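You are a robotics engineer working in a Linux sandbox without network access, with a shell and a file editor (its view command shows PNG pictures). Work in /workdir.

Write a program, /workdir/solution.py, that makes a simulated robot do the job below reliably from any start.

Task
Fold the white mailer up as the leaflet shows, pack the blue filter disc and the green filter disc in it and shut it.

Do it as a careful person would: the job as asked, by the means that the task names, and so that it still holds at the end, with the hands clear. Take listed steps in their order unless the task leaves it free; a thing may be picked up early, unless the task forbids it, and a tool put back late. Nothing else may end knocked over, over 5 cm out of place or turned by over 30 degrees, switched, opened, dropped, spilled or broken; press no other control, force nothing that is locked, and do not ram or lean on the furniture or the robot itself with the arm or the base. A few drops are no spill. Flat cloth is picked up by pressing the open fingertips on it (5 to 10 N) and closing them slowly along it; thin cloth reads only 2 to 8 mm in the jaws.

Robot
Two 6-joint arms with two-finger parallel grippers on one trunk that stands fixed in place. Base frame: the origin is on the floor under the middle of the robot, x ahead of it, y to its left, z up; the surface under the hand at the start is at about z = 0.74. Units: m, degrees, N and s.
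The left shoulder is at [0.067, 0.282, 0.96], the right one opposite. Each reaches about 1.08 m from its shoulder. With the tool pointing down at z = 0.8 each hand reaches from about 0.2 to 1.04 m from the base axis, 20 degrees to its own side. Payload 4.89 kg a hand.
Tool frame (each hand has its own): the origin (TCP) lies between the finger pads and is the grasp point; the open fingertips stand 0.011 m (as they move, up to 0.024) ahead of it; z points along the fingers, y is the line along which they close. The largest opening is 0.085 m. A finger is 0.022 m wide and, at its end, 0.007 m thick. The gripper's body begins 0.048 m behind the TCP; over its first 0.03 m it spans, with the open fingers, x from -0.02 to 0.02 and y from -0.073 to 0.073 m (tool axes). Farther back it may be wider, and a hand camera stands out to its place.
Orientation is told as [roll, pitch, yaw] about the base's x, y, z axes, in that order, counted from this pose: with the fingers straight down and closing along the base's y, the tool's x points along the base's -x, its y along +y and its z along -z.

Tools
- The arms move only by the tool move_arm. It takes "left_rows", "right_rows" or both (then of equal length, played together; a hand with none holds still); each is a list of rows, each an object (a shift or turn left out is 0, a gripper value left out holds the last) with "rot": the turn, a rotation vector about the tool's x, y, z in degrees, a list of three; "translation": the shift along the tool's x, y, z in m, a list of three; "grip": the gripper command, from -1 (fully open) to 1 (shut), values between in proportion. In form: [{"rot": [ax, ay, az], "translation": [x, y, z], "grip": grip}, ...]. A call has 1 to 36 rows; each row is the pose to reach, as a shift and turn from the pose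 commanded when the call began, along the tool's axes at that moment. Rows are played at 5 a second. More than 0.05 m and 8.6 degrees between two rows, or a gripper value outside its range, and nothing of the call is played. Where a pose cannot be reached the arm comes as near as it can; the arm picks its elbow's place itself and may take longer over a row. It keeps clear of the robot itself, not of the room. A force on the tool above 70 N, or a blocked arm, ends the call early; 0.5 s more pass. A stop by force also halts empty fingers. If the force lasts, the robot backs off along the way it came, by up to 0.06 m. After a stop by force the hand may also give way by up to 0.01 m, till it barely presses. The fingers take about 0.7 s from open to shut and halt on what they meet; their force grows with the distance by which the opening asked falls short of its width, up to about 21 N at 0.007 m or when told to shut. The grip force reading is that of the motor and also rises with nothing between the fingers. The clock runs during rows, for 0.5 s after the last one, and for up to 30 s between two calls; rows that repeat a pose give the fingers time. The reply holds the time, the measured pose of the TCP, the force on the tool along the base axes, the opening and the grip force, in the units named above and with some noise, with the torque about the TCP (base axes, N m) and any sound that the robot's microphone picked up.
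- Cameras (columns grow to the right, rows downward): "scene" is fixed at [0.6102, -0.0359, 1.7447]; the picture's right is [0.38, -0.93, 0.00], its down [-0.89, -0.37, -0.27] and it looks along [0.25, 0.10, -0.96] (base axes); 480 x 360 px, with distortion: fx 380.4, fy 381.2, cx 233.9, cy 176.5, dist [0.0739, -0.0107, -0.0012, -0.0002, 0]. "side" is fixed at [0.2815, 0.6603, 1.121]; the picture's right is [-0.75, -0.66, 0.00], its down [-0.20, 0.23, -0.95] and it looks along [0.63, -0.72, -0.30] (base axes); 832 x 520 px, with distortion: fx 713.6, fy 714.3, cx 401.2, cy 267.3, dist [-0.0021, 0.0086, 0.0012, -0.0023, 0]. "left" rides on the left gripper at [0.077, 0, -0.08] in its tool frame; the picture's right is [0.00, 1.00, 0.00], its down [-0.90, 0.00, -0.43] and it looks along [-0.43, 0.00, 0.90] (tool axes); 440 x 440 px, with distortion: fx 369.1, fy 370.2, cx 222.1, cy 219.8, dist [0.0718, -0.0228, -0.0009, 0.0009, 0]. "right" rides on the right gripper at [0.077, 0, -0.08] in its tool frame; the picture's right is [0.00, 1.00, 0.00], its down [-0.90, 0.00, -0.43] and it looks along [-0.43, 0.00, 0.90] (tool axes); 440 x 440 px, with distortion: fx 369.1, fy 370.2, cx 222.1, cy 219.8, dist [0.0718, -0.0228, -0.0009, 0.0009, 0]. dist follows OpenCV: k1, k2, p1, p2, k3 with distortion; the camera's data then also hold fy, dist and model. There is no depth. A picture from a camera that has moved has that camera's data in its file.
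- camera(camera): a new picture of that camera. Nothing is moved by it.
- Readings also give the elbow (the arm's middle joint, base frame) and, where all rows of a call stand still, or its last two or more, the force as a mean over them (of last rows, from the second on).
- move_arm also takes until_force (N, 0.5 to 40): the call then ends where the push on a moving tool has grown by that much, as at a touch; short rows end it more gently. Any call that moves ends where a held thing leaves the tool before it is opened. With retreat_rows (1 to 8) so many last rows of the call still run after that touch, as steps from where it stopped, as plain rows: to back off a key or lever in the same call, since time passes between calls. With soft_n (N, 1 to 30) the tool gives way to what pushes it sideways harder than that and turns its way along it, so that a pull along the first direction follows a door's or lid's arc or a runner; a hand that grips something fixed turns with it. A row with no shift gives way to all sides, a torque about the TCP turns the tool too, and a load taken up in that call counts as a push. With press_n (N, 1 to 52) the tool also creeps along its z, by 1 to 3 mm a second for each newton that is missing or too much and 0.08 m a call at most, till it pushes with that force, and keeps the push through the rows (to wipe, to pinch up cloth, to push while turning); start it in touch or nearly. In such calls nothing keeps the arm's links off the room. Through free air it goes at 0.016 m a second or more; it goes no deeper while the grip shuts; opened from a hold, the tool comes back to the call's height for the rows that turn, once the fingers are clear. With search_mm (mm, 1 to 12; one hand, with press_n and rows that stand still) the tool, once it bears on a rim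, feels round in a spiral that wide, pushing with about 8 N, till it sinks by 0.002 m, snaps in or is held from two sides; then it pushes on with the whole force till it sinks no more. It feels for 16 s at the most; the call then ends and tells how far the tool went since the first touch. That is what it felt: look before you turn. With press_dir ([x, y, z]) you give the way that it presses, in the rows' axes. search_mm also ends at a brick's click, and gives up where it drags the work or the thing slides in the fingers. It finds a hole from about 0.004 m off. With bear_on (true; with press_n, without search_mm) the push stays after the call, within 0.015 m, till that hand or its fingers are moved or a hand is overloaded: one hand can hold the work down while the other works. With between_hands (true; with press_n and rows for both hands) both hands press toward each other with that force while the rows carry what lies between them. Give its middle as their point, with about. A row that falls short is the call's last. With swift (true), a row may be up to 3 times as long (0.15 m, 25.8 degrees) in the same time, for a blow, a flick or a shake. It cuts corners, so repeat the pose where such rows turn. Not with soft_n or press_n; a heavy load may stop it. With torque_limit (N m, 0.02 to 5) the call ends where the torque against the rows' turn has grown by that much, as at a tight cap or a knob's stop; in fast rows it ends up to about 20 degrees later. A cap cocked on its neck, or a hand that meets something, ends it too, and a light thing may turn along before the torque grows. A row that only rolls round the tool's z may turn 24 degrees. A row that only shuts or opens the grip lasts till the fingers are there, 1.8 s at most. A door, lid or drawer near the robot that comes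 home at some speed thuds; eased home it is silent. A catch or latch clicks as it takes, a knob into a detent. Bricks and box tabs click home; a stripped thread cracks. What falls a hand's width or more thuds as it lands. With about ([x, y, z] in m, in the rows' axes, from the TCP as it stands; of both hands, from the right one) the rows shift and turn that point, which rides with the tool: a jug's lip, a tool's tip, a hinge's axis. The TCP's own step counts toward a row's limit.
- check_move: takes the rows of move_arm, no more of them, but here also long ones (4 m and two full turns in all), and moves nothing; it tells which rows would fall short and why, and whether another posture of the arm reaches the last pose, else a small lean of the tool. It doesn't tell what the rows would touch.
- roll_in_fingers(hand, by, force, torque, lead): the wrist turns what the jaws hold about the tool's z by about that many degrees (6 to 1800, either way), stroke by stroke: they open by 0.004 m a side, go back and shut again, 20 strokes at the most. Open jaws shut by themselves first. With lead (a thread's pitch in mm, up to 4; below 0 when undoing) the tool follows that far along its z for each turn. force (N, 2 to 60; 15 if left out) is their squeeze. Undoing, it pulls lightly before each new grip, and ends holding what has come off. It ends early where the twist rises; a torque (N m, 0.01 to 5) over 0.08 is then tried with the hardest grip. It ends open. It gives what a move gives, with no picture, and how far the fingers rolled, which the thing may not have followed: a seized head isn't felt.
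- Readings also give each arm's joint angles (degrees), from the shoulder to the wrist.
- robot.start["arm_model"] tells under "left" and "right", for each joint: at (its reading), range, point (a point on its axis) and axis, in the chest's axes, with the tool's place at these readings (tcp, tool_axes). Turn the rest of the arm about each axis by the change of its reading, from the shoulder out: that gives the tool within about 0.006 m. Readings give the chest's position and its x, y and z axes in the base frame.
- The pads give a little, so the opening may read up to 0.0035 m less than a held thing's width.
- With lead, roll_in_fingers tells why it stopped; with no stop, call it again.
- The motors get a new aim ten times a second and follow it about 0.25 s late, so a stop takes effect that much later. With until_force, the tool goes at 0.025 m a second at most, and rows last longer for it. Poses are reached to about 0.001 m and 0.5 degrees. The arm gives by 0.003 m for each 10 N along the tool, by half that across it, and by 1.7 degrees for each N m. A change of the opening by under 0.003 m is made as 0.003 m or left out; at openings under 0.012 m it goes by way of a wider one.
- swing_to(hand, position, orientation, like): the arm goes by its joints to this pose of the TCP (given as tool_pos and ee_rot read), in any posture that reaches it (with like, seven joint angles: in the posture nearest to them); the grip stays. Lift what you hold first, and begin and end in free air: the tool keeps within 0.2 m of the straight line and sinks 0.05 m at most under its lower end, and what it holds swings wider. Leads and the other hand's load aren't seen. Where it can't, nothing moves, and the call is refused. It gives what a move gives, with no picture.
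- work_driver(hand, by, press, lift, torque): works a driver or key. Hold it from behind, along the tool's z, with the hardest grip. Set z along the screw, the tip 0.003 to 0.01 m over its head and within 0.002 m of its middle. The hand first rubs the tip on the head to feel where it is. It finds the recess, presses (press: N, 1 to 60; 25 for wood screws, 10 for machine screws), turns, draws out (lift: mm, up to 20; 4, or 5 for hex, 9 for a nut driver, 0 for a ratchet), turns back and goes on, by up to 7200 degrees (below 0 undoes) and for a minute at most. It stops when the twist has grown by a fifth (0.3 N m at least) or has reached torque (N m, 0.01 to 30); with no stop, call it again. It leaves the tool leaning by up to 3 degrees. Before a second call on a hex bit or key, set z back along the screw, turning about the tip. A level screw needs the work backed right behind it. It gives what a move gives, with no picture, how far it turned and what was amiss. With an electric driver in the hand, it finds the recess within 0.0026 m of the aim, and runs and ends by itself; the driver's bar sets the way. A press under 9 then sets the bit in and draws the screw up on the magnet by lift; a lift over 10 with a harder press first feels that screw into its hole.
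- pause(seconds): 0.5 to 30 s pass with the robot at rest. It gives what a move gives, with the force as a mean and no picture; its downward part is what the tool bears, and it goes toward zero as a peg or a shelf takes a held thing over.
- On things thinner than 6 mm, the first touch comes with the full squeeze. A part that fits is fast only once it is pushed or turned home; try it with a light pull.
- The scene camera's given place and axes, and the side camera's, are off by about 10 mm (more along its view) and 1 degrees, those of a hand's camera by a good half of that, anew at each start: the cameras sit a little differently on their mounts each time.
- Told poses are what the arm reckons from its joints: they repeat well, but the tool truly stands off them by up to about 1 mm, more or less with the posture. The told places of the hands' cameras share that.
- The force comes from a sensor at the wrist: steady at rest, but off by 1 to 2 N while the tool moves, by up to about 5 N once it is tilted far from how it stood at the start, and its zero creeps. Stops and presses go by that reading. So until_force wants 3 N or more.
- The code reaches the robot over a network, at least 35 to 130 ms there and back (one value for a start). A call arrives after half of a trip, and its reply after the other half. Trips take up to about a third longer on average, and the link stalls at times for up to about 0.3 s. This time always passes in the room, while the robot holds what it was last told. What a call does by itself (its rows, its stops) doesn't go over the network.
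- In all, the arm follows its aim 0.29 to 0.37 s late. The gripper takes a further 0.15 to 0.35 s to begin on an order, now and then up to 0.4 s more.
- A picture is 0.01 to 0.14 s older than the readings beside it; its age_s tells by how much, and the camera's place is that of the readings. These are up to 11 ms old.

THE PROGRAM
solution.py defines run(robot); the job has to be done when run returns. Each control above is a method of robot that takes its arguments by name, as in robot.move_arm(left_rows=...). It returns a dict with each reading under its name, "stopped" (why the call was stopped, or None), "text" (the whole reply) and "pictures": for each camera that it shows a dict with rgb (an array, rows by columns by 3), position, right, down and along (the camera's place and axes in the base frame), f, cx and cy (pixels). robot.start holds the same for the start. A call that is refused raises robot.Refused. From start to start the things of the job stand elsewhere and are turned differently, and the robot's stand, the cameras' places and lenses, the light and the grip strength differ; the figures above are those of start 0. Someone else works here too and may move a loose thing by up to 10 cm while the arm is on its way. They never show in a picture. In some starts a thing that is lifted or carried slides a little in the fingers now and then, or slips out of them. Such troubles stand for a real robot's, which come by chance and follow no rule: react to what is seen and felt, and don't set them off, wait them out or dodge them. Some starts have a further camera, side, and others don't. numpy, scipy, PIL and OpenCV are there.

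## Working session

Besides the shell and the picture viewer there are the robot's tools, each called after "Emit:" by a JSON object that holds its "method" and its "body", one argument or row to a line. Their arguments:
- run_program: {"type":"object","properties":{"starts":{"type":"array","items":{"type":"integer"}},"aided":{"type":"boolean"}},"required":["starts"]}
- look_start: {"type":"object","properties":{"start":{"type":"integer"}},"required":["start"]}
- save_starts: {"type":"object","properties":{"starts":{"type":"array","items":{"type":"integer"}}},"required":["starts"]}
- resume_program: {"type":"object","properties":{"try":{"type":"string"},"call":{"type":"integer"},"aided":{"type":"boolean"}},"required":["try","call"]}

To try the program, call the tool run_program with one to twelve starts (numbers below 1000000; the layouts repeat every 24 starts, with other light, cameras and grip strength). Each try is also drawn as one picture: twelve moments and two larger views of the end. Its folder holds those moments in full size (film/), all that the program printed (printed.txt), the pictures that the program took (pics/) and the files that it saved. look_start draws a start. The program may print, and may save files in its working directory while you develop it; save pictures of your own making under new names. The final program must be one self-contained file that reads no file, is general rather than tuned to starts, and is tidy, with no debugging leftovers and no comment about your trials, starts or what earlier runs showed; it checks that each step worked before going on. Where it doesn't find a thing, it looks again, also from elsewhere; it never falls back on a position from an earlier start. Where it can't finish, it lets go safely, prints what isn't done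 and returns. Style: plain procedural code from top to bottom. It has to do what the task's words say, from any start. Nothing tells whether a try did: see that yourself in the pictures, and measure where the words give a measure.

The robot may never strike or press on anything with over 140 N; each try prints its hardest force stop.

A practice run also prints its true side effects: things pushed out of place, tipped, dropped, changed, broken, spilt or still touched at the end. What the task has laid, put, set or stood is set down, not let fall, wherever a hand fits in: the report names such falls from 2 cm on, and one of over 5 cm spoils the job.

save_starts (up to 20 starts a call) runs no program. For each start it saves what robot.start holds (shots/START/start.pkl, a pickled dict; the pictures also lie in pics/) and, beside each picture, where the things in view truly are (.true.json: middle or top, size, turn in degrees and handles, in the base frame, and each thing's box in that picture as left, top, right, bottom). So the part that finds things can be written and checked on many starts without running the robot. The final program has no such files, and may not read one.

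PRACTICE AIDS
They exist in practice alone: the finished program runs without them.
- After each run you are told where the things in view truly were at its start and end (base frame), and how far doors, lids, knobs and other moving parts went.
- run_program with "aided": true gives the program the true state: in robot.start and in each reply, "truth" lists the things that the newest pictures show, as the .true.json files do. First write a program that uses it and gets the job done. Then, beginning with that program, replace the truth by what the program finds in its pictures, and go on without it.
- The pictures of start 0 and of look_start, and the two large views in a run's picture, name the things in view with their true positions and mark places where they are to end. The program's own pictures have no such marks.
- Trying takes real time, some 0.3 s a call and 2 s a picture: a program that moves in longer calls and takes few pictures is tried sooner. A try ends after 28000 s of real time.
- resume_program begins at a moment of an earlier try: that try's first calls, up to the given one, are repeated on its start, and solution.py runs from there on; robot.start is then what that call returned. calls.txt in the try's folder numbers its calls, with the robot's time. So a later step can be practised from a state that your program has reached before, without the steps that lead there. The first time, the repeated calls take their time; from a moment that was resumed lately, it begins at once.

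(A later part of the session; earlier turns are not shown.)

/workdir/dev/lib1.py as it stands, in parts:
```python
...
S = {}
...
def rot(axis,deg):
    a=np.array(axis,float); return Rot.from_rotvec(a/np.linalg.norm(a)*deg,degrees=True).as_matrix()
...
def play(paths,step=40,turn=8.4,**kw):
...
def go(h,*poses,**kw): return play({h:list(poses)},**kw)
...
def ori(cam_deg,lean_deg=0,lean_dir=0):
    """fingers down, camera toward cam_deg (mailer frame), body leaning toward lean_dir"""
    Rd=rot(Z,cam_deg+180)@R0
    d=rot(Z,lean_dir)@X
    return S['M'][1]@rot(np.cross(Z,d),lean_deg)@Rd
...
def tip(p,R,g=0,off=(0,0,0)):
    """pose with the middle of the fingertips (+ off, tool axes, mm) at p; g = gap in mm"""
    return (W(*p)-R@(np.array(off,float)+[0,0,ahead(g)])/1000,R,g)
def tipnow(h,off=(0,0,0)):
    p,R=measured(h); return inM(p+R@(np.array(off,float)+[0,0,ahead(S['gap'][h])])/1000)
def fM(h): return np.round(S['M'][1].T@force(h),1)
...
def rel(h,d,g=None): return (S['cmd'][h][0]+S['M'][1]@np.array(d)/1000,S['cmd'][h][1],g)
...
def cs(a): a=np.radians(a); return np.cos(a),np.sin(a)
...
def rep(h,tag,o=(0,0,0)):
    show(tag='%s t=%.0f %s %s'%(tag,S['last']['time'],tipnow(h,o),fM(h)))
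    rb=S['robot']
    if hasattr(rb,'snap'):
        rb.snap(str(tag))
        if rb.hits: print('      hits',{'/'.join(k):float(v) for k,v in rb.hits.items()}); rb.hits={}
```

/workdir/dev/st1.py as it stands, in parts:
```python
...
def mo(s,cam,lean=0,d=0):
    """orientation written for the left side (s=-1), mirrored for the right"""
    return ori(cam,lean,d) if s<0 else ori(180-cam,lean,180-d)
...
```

Emit:
{"method": "run_program", "body": {
  "starts": [0,22,4],
  "aided": true
}}

```text
start 0: the program ran to its end; ended at 33 s after 15 calls; force stops 0; side effects: none; picture: runs/015_start0/film.png
truly, at the start (base frame, m): white mailer middle [0.761, 0.049, 0.741], turned -128.0 degrees; blue filter disc middle [0.798, 0.322, 0.749], turned -18.0 degrees; white mailer inside top [0.764, 0.046, 0.743], turned -128.0 degrees; green filter disc middle [0.983, -0.28, 0.749], turned -164.0 degrees; white mailer left front ear middle [0.759, 0.18, 0.741], turned to -0.0 degrees (shut 90.0, open 0.0); white mailer front wall middle [0.695, 0.099, 0.741], turned to 0.0 degrees (shut 90.0, open 0.0); white mailer right inner wall middle [0.648, -0.096, 0.741], turned to -0.0 degrees (shut 90.0, open 0.0); white mailer right wall top middle [0.669, -0.07, 0.741], turned to -0.0 degrees (shut 90.0, open 0.0); white mailer left wall top middle [0.853, 0.167, 0.741], turned to -0.0 degrees (shut 90.0, open 0.0); white mailer left outer wall middle [0.831, 0.14, 0.741], turned to -0.0 degrees (shut 90.0, open 0.0); white mailer left inner wall middle [0.873, 0.194, 0.741], turned to -0.0 degrees (shut 90.0, open 0.0); white mailer right back ear middle [0.763, -0.082, 0.741], turned to 0.0 degrees (shut 90.0, open 0.0); white mailer right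 outer wall middle [0.69, -0.042, 0.741], turned to -0.0 degrees (shut 90.0, open 0.0); white mailer right lid wing middle [0.833, -0.127, 0.741], turned to 0.0 degrees (shut 90.0, open 0.0); white mailer right front ear middle [0.634, 0.018, 0.741], turned to -0.0 degrees (shut 90.0, open 0.0); white mailer left back ear middle [0.888, 0.08, 0.741], turned to 0.0 degrees (shut 90.0, open 0.0)
truly, at the end (base frame, m): white mailer middle [0.753, 0.096, 0.741], turned -135.0 degrees; blue filter disc middle [0.798, 0.322, 0.749], turned -18.0 degrees; white mailer inside top [0.755, 0.093, 0.743], turned -135.0 degrees; green filter disc middle [0.983, -0.28, 0.749], turned -164.0 degrees; white mailer left outer wall middle [0.835, 0.177, 0.741], turned to -0.0 degrees (shut 90.0, open 0.0); white mailer left wall top middle [0.86, 0.201, 0.742], turned to 0.2 degrees (shut 90.0, open 0.0); white mailer left inner wall middle [0.884, 0.225, 0.742], turned to -0.0 degrees (shut 90.0, open 0.0); white mailer left front ear middle [0.769, 0.226, 0.742], turned to 0.0 degrees (shut 90.0, open 0.0); white mailer left back ear middle [0.883, 0.11, 0.742], turned to 0.2 degrees (shut 90.0, open 0.0); white mailer front wall middle [0.695, 0.155, 0.742], turned to 0.1 degrees (shut 90.0, open 0.0); white mailer back wall middle [0.811, 0.037, 0.742], turned to 0.0 degrees (shut 90.0, open 0.0); white mailer left lid wing middle [0.936, 0.045, 0.742], turned to 0.1 degrees (shut 90.0, open 0.0); white mailer lid middle [0.868, -0.021, 0.742], turned to -0.0 degrees (shut 90.0, open 0.0); white mailer right front ear middle [0.622, 0.082, 0.742], turned to 0.0 degrees (shut 90.0, open 0.0); white mailer right outer wall middle [0.671, 0.015, 0.742], turned to 0.0 degrees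 (shut 90.0, open 0.0); white mailer right back ear middle [0.737, -0.034, 0.742], turned to 0.0 degrees (shut 90.0, open 0.0)
truly, parts that move: white mailer left front ear turns from 90 (shut) to 0 (open) degrees: -0 at the start, -0 to -0 on the way, 0 at the end; white mailer front wall turns from 90 (shut) to 0 (open) degrees: 0 at the start, 0 to 0.1 on the way, 0.1 at the end; white mailer right inner wall turns from 90 (shut) to 0 (open) degrees: -0 at the start, -0 to -0 on the way, -0 at the end; white mailer right wall top turns from 90 (shut) to 0 (open) degrees: -0 at the start, -0 to -0 on the way, -0 at the end; white mailer left wall top turns from 90 (shut) to 0 (open) degrees: -0 at the start, -0 to 0.2 on the way, 0.2 at the end; white mailer left outer wall turns from 90 (shut) to 0 (open) degrees: -0 at the start, -0 to -0 on the way, -0 at the end; white mailer left inner wall turns from 90 (shut) to 0 (open) degrees: -0 at the start, -0 to -0 on the way, -0 at the end; white mailer right back ear turns from 90 (shut) to 0 (open) degrees: 0 at the start, 0 to 0 on the way, 0 at the end
{'name': 'white mailer', 'centre': [0.761, 0.049, 0.741], 'size': [0.166, 0.103, 0.003], 'yaw': -128.0, 'tilt': 0, 'foot_top_z': [0.74, 0.743]}
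   NOTE ["left hand out of reach, approached as far as the arm can: row 10 (row 10: the arm would meet the robot's body; short by 0.014 m and 0.0 degrees)"]
   SHORT left 0.0479 0.1
edge left 627.6 stopped in row 21 (left hand): the force on the tool changed by as much as was asked; the commanded pose now lies on the row's line, as far along as the tool got [ 3.3 -0.4 -2.2] 8.3
base [ 0.6 -1.2  6.3] [ 0.  -0.4  2.2] [0.1, 0.05, 0.01]
before | [-0.2  0.2  1. ] -128.0 0 
turn -30 | [-0.4 -1.2  1. ] -128.0 0 
[1.3 0.5 6.1] [0.01, 0.02, 0.16]
shift 30 | [-15.6 -14.2   1. ] -129.0 0 
[2.1 1.9 6. ]
outer [ 0.9 -1.4  5.7] [-115.1   -0.1    2.4] [0.03, 0.0, 0.0]
before | [-0.6  0.3  1. ] -129.0 0 
turn -30 | [ -3.3 -12.3   1. ] -136.0 0 
[0.9 1.4 5.9] [0.08, 0.04, 0.15]
shift 30 | [-17.  -20.8   1. ] -136.0 0 
[2.9 0.7 5.5]

start 22: the program ran to its end; ended at 31 s after 15 calls; force stops 0; side effects: none; picture: runs/015_start22/film.png
truly, at the start (base frame, m): white mailer middle [0.713, -0.091, 0.741], turned -78.0 degrees; blue filter disc middle [0.957, 0.142, 0.749], turned 9.0 degrees; white mailer inside top [0.717, -0.091, 0.743], turned -78.0 degrees; green filter disc middle [0.881, -0.267, 0.749], turned 177.0 degrees; white mailer right inner wall middle [0.75, -0.271, 0.741], turned to -0.0 degrees (shut 90.0, open 0.0); white mailer right front ear middle [0.654, -0.208, 0.741], turned to -0.0 degrees (shut 90.0, open 0.0); white mailer right wall top middle [0.743, -0.238, 0.741], turned to -0.0 degrees (shut 90.0, open 0.0); white mailer right outer wall middle [0.736, -0.204, 0.741], turned to -0.0 degrees (shut 90.0, open 0.0); white mailer right back ear middle [0.814, -0.175, 0.741], turned to 0.0 degrees (shut 90.0, open 0.0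); white mailer front wall middle [0.632, -0.108, 0.741], turned to 0.0 degrees (shut 90.0, open 0.0); white mailer left inner wall middle [0.675, 0.088, 0.741], turned to -0.0 degrees (shut 90.0, open 0.0); white mailer back wall middle [0.794, -0.074, 0.741], turned to -0.0 degrees (shut 90.0, open 0.0); white mailer right lid wing middle [0.893, -0.151, 0.741], turned to 0.0 degrees (shut 90.0, open 0.0); white mailer left wall top middle [0.682, 0.055, 0.741], turned to -0.0 degrees (shut 90.0, open 0.0); white mailer left outer wall middle [0.689, 0.021, 0.741], turned to -0.0 degrees (shut 90.0, open 0.0); white mailer left front ear middle [0.612, -0.008, 0.741], turned to -0.0 degrees (shut 90.0, open 0.0)
truly, at the end (base frame, m): white mailer middle [0.702, -0.052, 0.742], turned -87.0 degrees; blue filter disc middle [0.957, 0.142, 0.749], turned 9.0 degrees; white mailer inside top [0.706, -0.052, 0.743], turned -87.0 degrees; green filter disc middle [0.881, -0.267, 0.749], turned 177.0 degrees; white mailer left outer wall middle [0.695, 0.063, 0.742], turned to 0.0 degrees (shut 90.0, open 0.0); white mailer left wall top middle [0.693, 0.098, 0.742], turned to 0.4 degrees (shut 90.0, open 0.0); white mailer left inner wall middle [0.691, 0.132, 0.742], turned to -0.0 degrees (shut 90.0, open 0.0); white mailer left front ear middle [0.614, 0.046, 0.742], turned to 0.0 degrees (shut 90.0, open 0.0); white mailer left back ear middle [0.777, 0.055, 0.742], turned to 0.1 degrees (shut 90.0, open 0.0); white mailer front wall middle [0.619, -0.057, 0.742], turned to 0.1 degrees (shut 90.0, open 0.0); white mailer back wall middle [0.785, -0.047, 0.742], turned to -0.0 degrees (shut 90.0, open 0.0); white mailer left lid wing middle [0.86, 0.053, 0.742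], turned to 0.0 degrees (shut 90.0, open 0.0); white mailer lid middle [0.866, -0.042, 0.742], turned to -0.0 degrees (shut 90.0, open 0.0); white mailer right outer wall middle [0.708, -0.167, 0.742], turned to 0.0 degrees (shut 90.0, open 0.0); white mailer right front ear middle [0.626, -0.159, 0.742], turned to 0.0 degrees (shut 90.0, open 0.0); white mailer right back ear middle [0.789, -0.149, 0.742], turned to 0.0 degrees (shut 90.0, open 0.0)
truly, parts that move: white mailer right inner wall turns from 90 (shut) to 0 (open) degrees: -0 at the start, -0 to -0 on the way, -0 at the end; white mailer right front ear turns from 90 (shut) to 0 (open) degrees: -0 at the start, -0 to -0 on the way, 0 at the end; white mailer right wall top turns from 90 (shut) to 0 (open) degrees: -0 at the start, -0 to -0 on the way, -0 at the end; white mailer right outer wall turns from 90 (shut) to 0 (open) degrees: -0 at the start, -0 to -0 on the way, 0 at the end; white mailer right back ear turns from 90 (shut) to 0 (open) degrees: 0 at the start, 0 to 0 on the way, 0 at the end; white mailer front wall turns from 90 (shut) to 0 (open) degrees: 0 at the start, 0 to 0.1 on the way, 0.1 at the end; white mailer left inner wall turns from 90 (shut) to 0 (open) degrees: -0 at the start, -0 to -0 on the way, -0 at the end; white mailer back wall turns from 90 (shut) to 0 (open) degrees: -0 at the start, -0 to -0 on the way, -0 at the end
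{'name': 'white mailer', 'centre': [0.713, -0.091, 0.741], 'size': [0.166, 0.103, 0.003], 'yaw': -78.0, 'tilt': 0, 'foot_top_z': [0.74, 0.743]}
   NOTE ["left hand out of reach, approached as far as the arm can: row 12 (row 12: the arm would meet the robot's body; short by 0.014 m and 0.0 degrees)"]
   SHORT left 0.0482 0.3
edge left 597.7 stopped in row 16 (left hand): the force on the tool changed by as much as was asked; the commanded pose now lies on the row's line, as far along as the tool got [ 1.2  0.7 -0.1] 7.4
base [-1.1 -1.1  5.8] [ 0.2 -0.9  2.5] [0.04, 0.05, 0.03]
before | [-0.4  0.3  1. ] -78.0 0 
turn -30 | [-0.4  0.3  1. ] -78.0 0 
[-0.6 -0.7  6.1] [0.02, 0.03, 0.18]
shift 30 | [-16.    3.6   1. ] -79.0 0 
[ 2.6 -0.4  6. ]
outer [-0.9 -0.5  6.9] [-114.9   -0.1    2.6] [0.02, 0.18, 0.01]
before | [ 0.1 -0.3  1. ] -79.0 0 
turn -30 | [-3.7 -9.8  1. ] -86.0 0 
[0.4 0.1 5.9] [-0.01, 0.02, 0.18]
shift 30 | [-24.3  -5.9   1. ] -87.0 0 
[ 2.6 -1.   6.5]

start 4: the program ran to its end; ended at 31 s after 15 calls; force stops 0; side effects: none; picture: runs/015_start4/film.png
truly, at the start (base frame, m): white mailer middle [0.731, 0.006, 0.741], turned -87.0 degrees; blue filter disc middle [0.762, 0.321, 0.749], turned 98.0 degrees; white mailer inside top [0.735, 0.006, 0.743], turned -87.0 degrees; green filter disc middle [0.957, -0.314, 0.749], turned -62.0 degrees; white mailer left inner wall middle [0.722, 0.19, 0.741], turned to -0.0 degrees (shut 90.0, open 0.0); white mailer left wall top middle [0.724, 0.156, 0.741], turned to -0.0 degrees (shut 90.0, open 0.0); white mailer left front ear middle [0.645, 0.105, 0.741], turned to -0.0 degrees (shut 90.0, open 0.0); white mailer left outer wall middle [0.726, 0.121, 0.741], turned to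 -0.0 degrees (shut 90.0, open 0.0); white mailer left back ear middle [0.808, 0.113, 0.741], turned to 0.0 degrees (shut 90.0, open 0.0); white mailer right inner wall middle [0.74, -0.177, 0.741], turned to -0.0 degrees (shut 90.0, open 0.0); white mailer right wall top middle [0.739, -0.143, 0.741], turned to -0.0 degrees (shut 90.0, open 0.0); white mailer front wall middle [0.649, 0.002, 0.741], turned to 0.0 degrees (shut 90.0, open 0.0); white mailer right front ear middle [0.655, -0.1, 0.741], turned to -0.0 degrees (shut 90.0, open 0.0); white mailer right outer wall middle [0.737, -0.109, 0.741], turned to -0.0 degrees (shut 90.0, open 0.0); white mailer left lid wing middle [0.891, 0.109, 0.741], turned to 0.0 degrees (shut 90.0, open 0.0); white mailer back wall middle [0.814, 0.01, 0.741], turned to -0.0 degrees (shut 90.0, open 0.0)
truly, at the end (base frame, m): white mailer middle [0.719, 0.046, 0.742], turned -95.0 degrees; blue filter disc middle [0.762, 0.321, 0.749], turned 98.0 degrees; white mailer inside top [0.723, 0.046, 0.743], turned -95.0 degrees; green filter disc middle [0.957, -0.314, 0.749], turned -62.0 degrees; white mailer left outer wall middle [0.729, 0.161, 0.741], turned to -0.0 degrees (shut 90.0, open 0.0); white mailer left wall top middle [0.732, 0.196, 0.742], turned to 0.2 degrees (shut 90.0, open 0.0); white mailer left inner wall middle [0.735, 0.229, 0.742], turned to -0.0 degrees (shut 90.0, open 0.0); white mailer left front ear middle [0.647, 0.156, 0.742], turned to 0.1 degrees (shut 90.0, open 0.0); white mailer left back ear middle [0.809, 0.141, 0.742], turned to 0.1 degrees (shut 90.0, open 0.0); white mailer front wall middle [0.636, 0.054, 0.742], turned to 0.1 degrees (shut 90.0, open 0.0); white mailer back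 wall middle [0.802, 0.039, 0.742], turned to 0.0 degrees (shut 90.0, open 0.0); white mailer left lid wing middle [0.891, 0.126, 0.742], turned to 0.0 degrees (shut 90.0, open 0.0); white mailer lid middle [0.883, 0.032, 0.742], turned to -0.0 degrees (shut 90.0, open 0.0); white mailer right outer wall middle [0.708, -0.068, 0.742], turned to 0.0 degrees (shut 90.0, open 0.0); white mailer right front ear middle [0.628, -0.048, 0.742], turned to 0.0 degrees (shut 90.0, open 0.0); white mailer right back ear middle [0.791, -0.063, 0.742], turned to 0.2 degrees (shut 90.0, open 0.0)
truly, parts that move: white mailer left inner wall turns from 90 (shut) to 0 (open) degrees: -0 at the start, -0 to -0 on the way, -0 at the end; white mailer left wall top turns from 90 (shut) to 0 (open) degrees: -0 at the start, -0 to 0.2 on the way, 0.2 at the end; white mailer left front ear turns from 90 (shut) to 0 (open) degrees: -0 at the start, -0 to 0.1 on the way, 0.1 at the end; white mailer left outer wall turns from 90 (shut) to 0 (open) degrees: -0 at the start, -0 to 0.1 on the way, -0 at the end; white mailer left back ear turns from 90 (shut) to 0 (open) degrees: 0 at the start, 0 to 0.1 on the way, 0.1 at the end; white mailer right inner wall turns from 90 (shut) to 0 (open) degrees: -0 at the start, -0 to -0 on the way, -0 at the end; white mailer right wall top turns from 90 (shut) to 0 (open) degrees: -0 at the start, -0 to -0 on the way, -0 at the end; white mailer front wall turns from 90 (shut) to 0 (open) degrees: 0 at the start, 0 to 0.1 on the way, 0.1 at the end
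{'name': 'white mailer', 'centre': [0.731, 0.006, 0.741], 'size': [0.166, 0.103, 0.003], 'yaw': -87.0, 'tilt': 0, 'foot_top_z': [0.74, 0.743]}
   NOTE ["left hand out of reach, approached as far as the arm can: row 9 (row 9: the arm would meet the robot's body; short by 0.014 m and 0.0 degrees)"]
   SHORT left 0.0476 0.2
edge left 628.7 stopped in row 21 (left hand): the force on the tool changed by as much as was asked; the commanded pose now lies on the row's line, as far along as the tool got [1.9 1.5 0.8] 8.1
base [-0.4 -1.1  5.9] [ 0.4 -0.6  3. ] [0.19, 0.04, 0.04]
before | [ 0.1 -0.3  1. ] -87.0 0 
turn -30 | [0.1 0.7 1. ] -87.0 0 
[ 0.4 -0.3  6.7] [-0.02, -0.06, 0.14]
shift 30 | [-16.9   0.5   1. ] -88.0 0 
[ 2.7 -0.3  7.1]
outer [-1.  -1.4  6.5] [-115.7    0.7    3.1] [-0.04, -0.04, 0.01]
before | [ 0.4 -0.3  1. ] -88.0 0 
turn -30 | [ -0.9 -12.3   1. ] -95.0 0 
[-0.2  1.1  5.5] [-0.06, -0.1, 0.13]
shift 30 | [-22.9 -10.7   1. ] -95.0 0 
[ 2.2 -1.   5.5]
```

```bash
cd /workdir; for d in $(ls -d runs/* | tail -3); do echo $d; ls -l --time-style=full-iso $d | awk '{print $7,$9}' | tail -4; done
```

```text
runs/015_start0
00:00:00.000000000 film.png
12:51:24.360723771 pics
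12:51:56.130517971 printed.txt
12:51:24.013832054 solution.py
runs/015_start22
00:00:00.000000000 film.png
12:51:23.456189013 pics
12:51:54.688626503 printed.txt
12:51:23.112521211 solution.py
runs/015_start4
00:00:00.000000000 film.png
12:51:23.556673113 pics
12:51:56.576026890 printed.txt
12:51:23.226314940 solution.py
```

```bash
cd /workdir/dev && cat > st0.py <<'E'
CENTROID=np.array([0,53.0])
PINS={'front':((131.5,-58.0),-45,-45),'back':((131.5,58.0),45,45),'flap':((72.6,214.5),0,40)}
PAIRS=[((s,'front'),(-s,k)) for s in (1,-1) for k in ('back','flap')]
SHOULDER={L:np.array([0.06,0.42]),Rr:np.array([0.06,-0.42])}
def set_frame(x,y,yaw): S['M']=(np.array([x,y,0.74]),rot(Z,yaw))
def get_frame():
    o,R=S['M']; return np.array([o[0],o[1],np.degrees(np.arctan2(R[1,0],R[0,0]))])
def world(): set_frame(0,0,0)
def wrap(a): return (a+180)%360-180
def pin(corner,out=0,z=0.7):
    s,kind=corner; (x,y),face,way=PINS[kind]; c,n=cs(way)
    return tip((s*(x+out*c),y+out*n,z),mo(-s,face,8,face+180),0,(-11,0,0))
def reach(h,pose): return np.linalg.norm((pose[0]-0.242*pose[1][:,2])[:2]-SHOULDER[h])
def centroid(f): return f[:2]+rot(Z,f[2])[:2,:2]@CENTROID/1000
def with_centroid(c,yaw): return np.array([*(c-rot(Z,yaw)[:2,:2]@CENTROID/1000),yaw])
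def stroke_path(now,goal,turn):
    mid=np.array([S['edge']+0.135,goal[1]]); c0=centroid(now); last=abs(wrap(goal[2]-now[2]-turn))<0.01
    if last and abs(turn)<20: mid=centroid(goal)+[abs(turn)*0.002,0]
    n=int(max(abs(turn)/5,np.linalg.norm(mid-c0)/0.015))+1
    path=[with_centroid(c0+(mid-c0)*min(1,1.5*i/n if abs(turn)>=20 else i/n),now[2]+turn*i/n) for i in range(n+1)]
    if last: path.append(np.array([goal[0],goal[1],now[2]+turn]))
    return path
def plan_stroke(now,goal):
    need=wrap(goal[2]-now[2]); best=None
    for pair in PAIRS:
        set_frame(*now); pair=sorted(pair,key=lambda c:-pin(c)[0][1])
        for part in np.linspace(1,0,19):
            path=stroke_path(now,goal,need*part); bad=0; spare=1
            for i,f in enumerate(path):
                set_frame(*f); a,b=[pin(c,20 if i==0 else 6) for c in pair]
                spare=min(spare,0.915-max(reach(L,a),reach(Rr,b)),a[0][1]-b[0][1]-0.17,min(a[0][0],b[0][0])-S['edge']+0.05)
            score=part+10*min(spare,0.004)+30*min(spare,0)
            if best is None or score>best[0]: best=(score,pair,path,spare)
            if spare>0.004: break
    set_frame(*now); return best[1:]
def cage(pair,path):
    set_frame(*path[0]); hands=dict(zip((L,Rr),pair))
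    play({h:[pin(c,24,90)] for h,c in hands.items()})
    play({h:[pin(c,24,10),pin(c,24)] for h,c in hands.items()},step=25)
    rows={h:[pin(c,16),pin(c,9),pin(c,4),pin(c)] for h,c in hands.items()}
    for f in path[1:]+[path[-1]]*2:
        set_frame(*f)
        for h,c in hands.items(): rows[h].append(pin(c))
    play(rows,step=16); rep(L,'caged'); print('   ',fM(L),fM(Rr))
    play({h:[pin(c,5),pin(c,8,25),pin(c,12,90)] for h,c in hands.items()})
def find_edge(h,y,guess):
    world(); R=ori(180,20,180); o=(-11,0,0); x=guess*1000-35
    go(h,tip((x,y,120),R,0,o),tip((x,y,-14),R,0,o))
    r=go(h,tip((x+90,y,-14),R,0,o),step=5,until_force=4); e=tipnow(h,o)[0]; print('edge',h,e,fM(h),r['time'])
    go(h,rel(h,(-15,0,0)),rel(h,(-15,0,160)))
    return e/1000
def lay_square(locate):
    goal=np.array([S['edge']+0.028,0.07,-90])
    for k in range(6):
        now=locate()
        if k and np.all(np.abs([*(now-goal)[:2],wrap(now[2]-goal[2])])<[.004,.01,1.5]): break
        pair,path,spare=plan_stroke(now,goal); print('stroke',pair,now*[1000,1000,1],path[-1]*[1000,1000,1],round(spare,3))
        cage(pair,path)
E
cat > t5.py <<'E'
exec(open('lib1.py').read()); exec(open('st1.py').read()); exec(open('st0.py').read())
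rng=np.random.default_rng(0); N=[]
for k in range(60):
    S['edge']=rng.uniform(.56,.68); yaw=rng.uniform(-180,180); now=with_centroid(np.array([min(.87,S['edge']+rng.uniform(.14,.22)),rng.uniform(-.16,.16)]),yaw)
    goal=np.array([S['edge']+0.028,0.07,-90]); out=[]
    for i in range(7):
        pair,path,spare=plan_stroke(now,goal); out.append((round(path[-1][2]-now[2]),round(spare*1000))); now=path[-1]
        if abs(now[0]-goal[0])<1e-6: break
    if len(out)>2 or min(s for _,s in out)<0: print(round(S['edge'],2),round(yaw),out)
    N.append(len(out))
print(np.bincount(N))
E
time python3 t5.py
```

```text
0.67 -159 [(69, -21)]
0.61 84 [(-19, 29), (-86, 10), (-69, 10)]
0.57 82 [(-105, -8), (-67, 10)]
0.67 -156 [(4, -33), (63, 10)]
0.66 -10 [(-13, -3), (-67, 10)]
[ 0 21 38  1]
real	0m9.213s
user	0m9.278s
sys	0m0.052s
```

```bash
cd /workdir; ls; ls dev runs; cat dev/lib1.py
```

```text
dev
m1.py
m2.py
pics
runs
shots
solution.py
start0
dev:
e1.py
e2.py
e3.py
e4.py
e5.py
e6.py
e7.py
kin.py
lib0.py
lib1.py
mont.py
r2.py
r3.py
rect.py
sim.py
st0.py
st1.py
st2.py
st3.py
t1.py
t2.py
t3.py
t4.py
t5.py
v.sh

runs:
003_start0
004_start4
005_start4
006_start4
007_start4
008_start4
009_start4
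010_start4
011_start4
012_start4
013_start4
014_start22
015_start0
015_start22
015_start4
import numpy as np, cv2
from scipy.spatial.transform import Rotation as Rot
np.set_printoptions(precision=1,suppress=True,linewidth=200)
R0 = np.diag([-1.0, 1.0, -1.0])
S = {}
TIP=24.0
L,Rr='left','right'
def rpy(r,p,y): return Rot.from_euler('xyz',[r,p,y],degrees=True).as_matrix()@R0
def rot(axis,deg):
    a=np.array(axis,float); return Rot.from_rotvec(a/np.linalg.norm(a)*deg,degrees=True).as_matrix()
X,Y,Z=np.eye(3)
def begin(robot):
    S['robot']=robot; S['last']=robot.start; S['cmd']={}; S['gap']={}
    for h in ('left','right'):
        S['cmd'][h]=measured(h); S['gap'][h]=1000*robot.start[h+'_gripper_width']
def measured(h):
    r=S['last']; return np.array(r[h+'_tool_pos'],float), rpy(*r[h+'_ee_rot'])
def force(h): return np.array(S['last'][h+'_wrist_force'])
def play(paths,step=40,turn=8.4,**kw):
    hs=list(paths); n=max(len(paths[h]) for h in hs); dense={h:[] for h in hs}; prev={h:S['cmd'][h] for h in hs}
    for i in range(n):
        k=1; dd={}
        for h in hs:
            p,R,g=paths[h][min(i,len(paths[h])-1)]; p0,Ra=prev[h]
            rv=Rot.from_matrix(Ra.T@R).as_rotvec(degrees=True); d=np.array(p)-p0; dd[h]=(d,rv,g)
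            k=max(k,int(np.ceil(max(np.linalg.norm(d)*1000/step,np.linalg.norm(rv)/turn)-1e-6)))
        for h in hs:
            p0,Ra=prev[h]; d,rv,g=dd[h]
            for j in range(1,k+1): dense[h].append((p0+d*j/k,Ra@Rot.from_rotvec(rv*j/k,degrees=True).as_matrix(),g))
            prev[h]=dense[h][-1][:2]
    N=len(dense[hs[0]])
    for a in range(0,N,36):
        args={}
        for h in hs:
            p0,Ra=S['cmd'][h]; rows=[]
            for p,R,g in dense[h][a:a+36]:
                row={'rot':[float(v) for v in Rot.from_matrix(Ra.T@R).as_rotvec(degrees=True)],'translation':[float(v) for v in Ra.T@(p-p0)]}
                if g is not None: row['grip']=float(np.clip(1-g/42.5,-1,1)); S['gap'][h]=g
                rows.append(row)
            args[h+'_rows']=rows
        r=S['robot'].move_arm(**args,**kw); S['last']=r
        extra=[l for l in r['text'].split('\n') if l and not l.startswith(('time','left_','right_','chest','left joints','right joints'))]
        if extra and not (r['stopped'] and 'until_force' in kw): print('   NOTE',extra)
        bad=False
        for h in hs:
            want=dense[h][a:a+36][-1][:2]; got=measured(h)
            e=np.linalg.norm(want[0]-got[0]); ea=np.degrees(Rot.from_matrix(want[1].T@got[1]).magnitude())
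            if r['stopped'] or 'press_n' in kw or 'out of reach' in r['text'] or e>0.02 or ea>6:
                if not r['stopped'] and 'press_n' not in kw: print('   SHORT',h,round(e,4),round(ea,1)); bad=True
                S['cmd'][h]=got
            else: S['cmd'][h]=want
        if r['stopped'] or bad: return r
    return r
def go(h,*poses,**kw): return play({h:list(poses)},**kw)
def TT(r=None): return {t['name'].replace('white mailer ','').replace('white ',''):t for t in (r or S['last']).get('truth',[])}
def truth(cam='scene'):
    r=S['robot'].camera(camera=cam); S['last']=r; return TT(r)
def short(n): return ''.join(w[0] for w in n.split()).upper()
def show(T=None,tag=''):
    T=T or TT(); m=T.get('mailer')
    print(tag,'|',('%s %.1f %d'%(inM(m['centre']),m['yaw'],m['tilt'])) if m else None,' '.join('%s=%.0f'%(short(n),t['now']) for n,t in sorted(T.items()) if 'now' in t and abs(t['now'])>1.5))
def frame_from_truth(T):
    m=T['mailer']; a=np.radians(m['yaw']); c=np.array(m['centre'])
    ref={'left outer wall':(-83.2,0),'right outer wall':(83.2,0),'front wall':(0,-51.5),'back wall':(0,51.5)}
    A=[(0,0)];B=[c[:2]]
    if all(abs(t['now'])<3 for t in T.values() if 'now' in t):
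        ref.update({'left inner wall':(-153,0),'right inner wall':(153,0),'left wall top':(-146.3,0),'right wall top':(146.3,0),'lid':(0,114.5),'tuck flap':(0,214.1)})
    for n,v in ref.items():
        if n in T: A.append(v); B.append(T[n]['pivot'][:2])
    A=np.array(A)/1000;B=np.array(B)
    if len(A)>3:
        a0=A-A.mean(0); b0=B-B.mean(0)
        a=np.arctan2((a0[:,0]*b0[:,1]-a0[:,1]*b0[:,0]).sum(),(a0*b0).sum())
    R=rot(Z,np.degrees(a)); o=(B-A@R[:2,:2].T).mean(0)
    S['M']=(np.array([o[0],o[1],0.74]),R)
def W(x,y,z):
    o,R=S['M']; return o+R@np.array([x,y,z])/1000
def inM(p):
    o,R=S['M']; return np.round(R.T@(np.array(p)-o)*1000,1)
def ori(cam_deg,lean_deg=0,lean_dir=0):
    """fingers down, camera toward cam_deg (mailer frame), body leaning toward lean_dir"""
    Rd=rot(Z,cam_deg+180)@R0
    d=rot(Z,lean_dir)@X
    return S['M'][1]@rot(np.cross(Z,d),lean_deg)@Rd
def ahead(g): return np.sqrt(57.5**2-(g/2-5.7)**2)-33.0
def tip(p,R,g=0,off=(0,0,0)):
    """pose with the middle of the fingertips (+ off, tool axes, mm) at p; g = gap in mm"""
    return (W(*p)-R@(np.array(off,float)+[0,0,ahead(g)])/1000,R,g)
def tipnow(h,off=(0,0,0)):
    p,R=measured(h); return inM(p+R@(np.array(off,float)+[0,0,ahead(S['gap'][h])])/1000)
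def fM(h): return np.round(S['M'][1].T@force(h),1)
def here(h,g=None): return S['cmd'][h]+(g,)
def rel(h,d,g=None): return (S['cmd'][h][0]+S['M'][1]@np.array(d)/1000,S['cmd'][h][1],g)
def ang(n): return TT().get(n,{}).get('now')
def bear(h,n=25,rows=8):
    return go(h,*[here(h)]*rows,press_n=n,bear_on=True,press_dir=[float(v) for v in S['cmd'][h][1].T@(-Z)])
def cs(a): a=np.radians(a); return np.cos(a),np.sin(a)
def back(a,r,x,t=1.5):
    c,s=cs(a); return (x,51.5+r*c+t*s,1.5+r*s-t*c)
def front(a,r,x,t=1.5):
    c,s=cs(a); return (x,-51.5-r*c-t*s,1.5+r*s-t*c)
def rep(h,tag,o=(0,0,0)):
    show(tag='%s t=%.0f %s %s'%(tag,S['last']['time'],tipnow(h,o),fM(h)))
    rb=S['robot']
    if hasattr(rb,'snap'):
        rb.snap(str(tag))
        if rb.hits: print('      hits',{'/'.join(k):float(v) for k,v in rb.hits.items()}); rb.hits={}
```

```bash
cd /workdir; cat dev/st0.py; cat dev/st1.py
```

```text
CENTROID=np.array([0,53.0])
PINS={'front':((131.5,-58.0),-45,-45),'back':((131.5,58.0),45,45),'flap':((72.6,214.5),0,40)}
PAIRS=[((s,'front'),(-s,k)) for s in (1,-1) for k in ('back','flap')]
SHOULDER={L:np.array([0.06,0.42]),Rr:np.array([0.06,-0.42])}
def set_frame(x,y,yaw): S['M']=(np.array([x,y,0.74]),rot(Z,yaw))
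def get_frame():
    o,R=S['M']; return np.array([o[0],o[1],np.degrees(np.arctan2(R[1,0],R[0,0]))])
def world(): set_frame(0,0,0)
def wrap(a): return (a+180)%360-180
def pin(corner,out=0,z=0.7):
    s,kind=corner; (x,y),face,way=PINS[kind]; c,n=cs(way)
    return tip((s*(x+out*c),y+out*n,z),mo(-s,face,8,face+180),0,(-11,0,0))
def reach(h,pose): return np.linalg.norm((pose[0]-0.242*pose[1][:,2])[:2]-SHOULDER[h])
def centroid(f): return f[:2]+rot(Z,f[2])[:2,:2]@CENTROID/1000
def with_centroid(c,yaw): return np.array([*(c-rot(Z,yaw)[:2,:2]@CENTROID/1000),yaw])
def stroke_path(now,goal,turn):
    mid=np.array([S['edge']+0.135,goal[1]]); c0=centroid(now); last=abs(wrap(goal[2]-now[2]-turn))<0.01
    if last and abs(turn)<20: mid=centroid(goal)+[abs(turn)*0.002,0]
    n=int(max(abs(turn)/5,np.linalg.norm(mid-c0)/0.015))+1
    path=[with_centroid(c0+(mid-c0)*min(1,1.5*i/n if abs(turn)>=20 else i/n),now[2]+turn*i/n) for i in range(n+1)]
    if last: path.append(np.array([goal[0],goal[1],now[2]+turn]))
    return path
def plan_stroke(now,goal):
    need=wrap(goal[2]-now[2]); best=None
    for pair in PAIRS:
        set_frame(*now); pair=sorted(pair,key=lambda c:-pin(c)[0][1])
        for part in np.linspace(1,0,19):
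            path=stroke_path(now,goal,need*part); bad=0; spare=1
            for i,f in enumerate(path):
                set_frame(*f); a,b=[pin(c,20 if i==0 else 6) for c in pair]
                spare=min(spare,0.915-max(reach(L,a),reach(Rr,b)),a[0][1]-b[0][1]-0.17,min(a[0][0],b[0][0])-S['edge']+0.05)
            score=part+10*min(spare,0.004)+30*min(spare,0)
            if best is None or score>best[0]: best=(score,pair,path,spare)
            if spare>0.004: break
    set_frame(*now); return best[1:]
def cage(pair,path):
    set_frame(*path[0]); hands=dict(zip((L,Rr),pair))
    play({h:[pin(c,24,90)] for h,c in hands.items()})
    play({h:[pin(c,24,10),pin(c,24)] for h,c in hands.items()},step=25)
    rows={h:[pin(c,16),pin(c,9),pin(c,4),pin(c)] for h,c in hands.items()}
    for f in path[1:]+[path[-1]]*2:
        set_frame(*f)
        for h,c in hands.items(): rows[h].append(pin(c))
    play(rows,step=16); rep(L,'caged'); print('   ',fM(L),fM(Rr))
    play({h:[pin(c,5),pin(c,8,25),pin(c,12,90)] for h,c in hands.items()})
def find_edge(h,y,guess):
    world(); R=ori(180,20,180); o=(-11,0,0); x=guess*1000-35
    go(h,tip((x,y,120),R,0,o),tip((x,y,-14),R,0,o))
    r=go(h,tip((x+90,y,-14),R,0,o),step=5,until_force=4); e=tipnow(h,o)[0]; print('edge',h,e,fM(h),r['time'])
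    go(h,rel(h,(-15,0,0)),rel(h,(-15,0,160)))
    return e/1000
def lay_square(locate):
    goal=np.array([S['edge']+0.028,0.07,-90])
    for k in range(6):
        now=locate()
        if k and np.all(np.abs([*(now-goal)[:2],wrap(now[2]-goal[2])])<[.004,.01,1.5]): break
        pair,path,spare=plan_stroke(now,goal); print('stroke',pair,now*[1000,1000,1],path[-1]*[1000,1000,1],round(spare,3))
        cage(pair,path)
def HAND(s): return L if s<0 else Rr
def mo(s,cam,lean=0,d=0):
    """orientation written for the left side (s=-1), mirrored for the right"""
    return ori(cam,lean,d) if s<0 else ori(180-cam,lean,180-d)
def mp(s,x,y,z): return (-s*x,y,z)
def edge_y(x):
    """y of the table's edge in the mailer's frame at this x"""
    o,R=S['M']; return ((S['edge']-o[0])*1000-R[0,0]*x)/R[0,1]
def back_wall(top=130):
    Rh=ori(-90,60,-90); o=(11,0,0); R=ori(90,50,180); e=edge_y(0)
    play({Rr:[tip((0,-85,70),Rh,0,o),tip((0,-85,8),Rh,0,o)],L:[tip((-160,172,100),R),tip((-150,172,25),R)]})
    go(Rr,tip((0,-82,-14),Rh,0,o),step=6); rep(Rr,'seesaw',o)
    go(L,tip((-140,172,12),R),tip((-105,172,12),R),step=15); rep(L,'under')
    go(Rr,tip((0,-85,8),Rh,0,o),step=6)
    Rh=ori(-90,68,-90)
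    go(Rr,tip((0,e+20,25),Rh,0,o),tip((0,e+20,5),Rh,0,o),step=20); bear(Rr,35,6); rep(Rr,'hold',o)
    go(L,*[tip(back(a,120,-105,10),R) for a in range(20,111,10)],step=22); rep(L,110)
    R=ori(90,30,180)
    go(L,tip(back(118,100,-85,10),R),tip(back(120,70,-55,10),R),tip(back(120,48,-45,10),R),tip(back(top,48,-45,10),R),step=12); rep(L,top)
    go(L,*[tip(back(a,r,x,10),R) for a,r,x in((120,55,-50),(115,80,-85),(100,105,-120),(85,120,-165))],step=25); rep(L,'off')
    go(Rr,tip((0,-40,40),Rh,0,o),tip((30,-90,110),Rh,0,o))
def hold_base(s,x=-45,y=10,n=25,R=None):
    h=HAND(s); R=mo(s,-110,20,185) if R is None else R
    go(h,tip(mp(s,x-20,y-15,120),R),tip(mp(s,x,y,40),R),tip(mp(s,x,y,7),R)); bear(h,n,6); rep(h,'hold')
def front_wall(top=130):
    R=ori(-90,45,-90)
    go(L,tip((-45,-160,90),R),tip((-45,-150,-20),R),tip((-45,-108,-30),R)); rep(L,'under')
    go(L,*[tip(front(a,46,-45,13),R) for a in range(0,100,10)],step=15); rep(L,90)
    go(L,*[tip(front(a,46,-45,t),R) for a,t in ((110,8),(120,5),(top,2))],step=8); rep(L,top)
    go(L,*[tip(front(a,46,-45,13),R) for a in (110,90,70,55)],tip((-60,-120,90),R),step=25); rep(L,'off')
def front_ear(s):
    h=HAND(s); R=mo(s,180,14,180); g=60
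    def P(x,yi,z,gg=g): return tip(mp(s,x,yi-gg/2,z),R,gg)
    go(h,P(-120,-105,110),P(-120,-105,20)); rep(h,'behind')
    go(h,P(-116,-52,12),P(-108,-38,12),P(-98,-32,12),step=15); rep(h,'60')
    go(h,P(-66,-30,12),step=12); rep(h,'130')
    go(h,*[tip(mp(s,-62,-52,15),R,44)]*2,tip(mp(s,-62,-53,15),R,30),*[tip(mp(s,-62,-53,15),R,15)]*4); rep(h,'hem')
    go(h,*[tip(mp(s,-62,-56,15),R,55)]*3,tip(mp(s,-70,-60,95),R,55),step=20); rep(h,'off')
def back_ear(s):
    h=HAND(s); R=mo(s,180,38,180)
    def P(x,y,z,R): return tip(mp(s,x,y,z),R)
    go(h,P(-190,20,110,R),P(-180,95,60,R),P(-113,95,22,R)); rep(h,'behind')
    R2=mo(s,200,38,200)
    go(h,P(-113,55,18,R),P(-108,30,16,R2),step=15); rep(h,'50')
    R3=mo(s,230,25,230); R4=mo(s,250,20,260)
    go(h,P(-85,15,14,R3),P(-62,18,12,R4),step=12); rep(h,'110')
    go(h,P(-52,33,10,R4),step=8); rep(h,'150')
    go(h,P(-52,25,40,R4),P(-60,5,100,R4),step=15); rep(h,'off')
def side(a,r,t=1.5):
    c,s=cs(a); return (-83.2-r*c-t*s,1.5+r*s-t*c)
def side_wall(s):
    h=HAND(s); e=edge_y(s*195)
    def P(x,y,z,lean,g=0):   # inner finger's pad at x,z
        R=mo(s,-90,lean,-90); d=R.T@S['M'][1]@np.array([-s,0,0])
        return tip(mp(s,x,y,z),R,g,(0,np.sign(d[1])*g/2,0))
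    y=e-4-11*np.cos(np.radians(55))
    go(h,P(-195,-100,70,55),P(-195,-90,-22,55),P(-195,y,-24,55)); rep(h,'under')
    go(h,P(-195,y,14,55),P(-192,-25,22,55),step=10); rep(h,'up')
    go(h,*[P(side(a,108,9)[0],-25,side(a,108,9)[1],55) for a in range(30,91,10)],step=20); rep(h,90)
    go(h,P(-72,-20,110,48),P(-55,-12,104,40),step=10); rep(h,'45')
    go(h,P(-42,-6,88,30,20),P(-38,0,72,20,45),step=10); rep(h,'90')
    go(h,P(-38,0,55,12,65),step=8); rep(h,'120')
    go(h,P(-40,0,25,8,62),step=8); rep(h,'140')
    R=mo(s,-90,8,-90)
    go(h,*[tip(mp(s,x,0,z),R,g) for x,z,g in ((-74,23,50),(-77,21,38),(-79,19,26),(-80,18,16),(-80,18,9),(-80,18,9),(-80,18,9))]); rep(h,'hem')
    go(h,*[tip(mp(s,-80,0,22),R,40)]*3,tip(mp(s,-80,-10,100),R,40),step=15); rep(h,'off')
```

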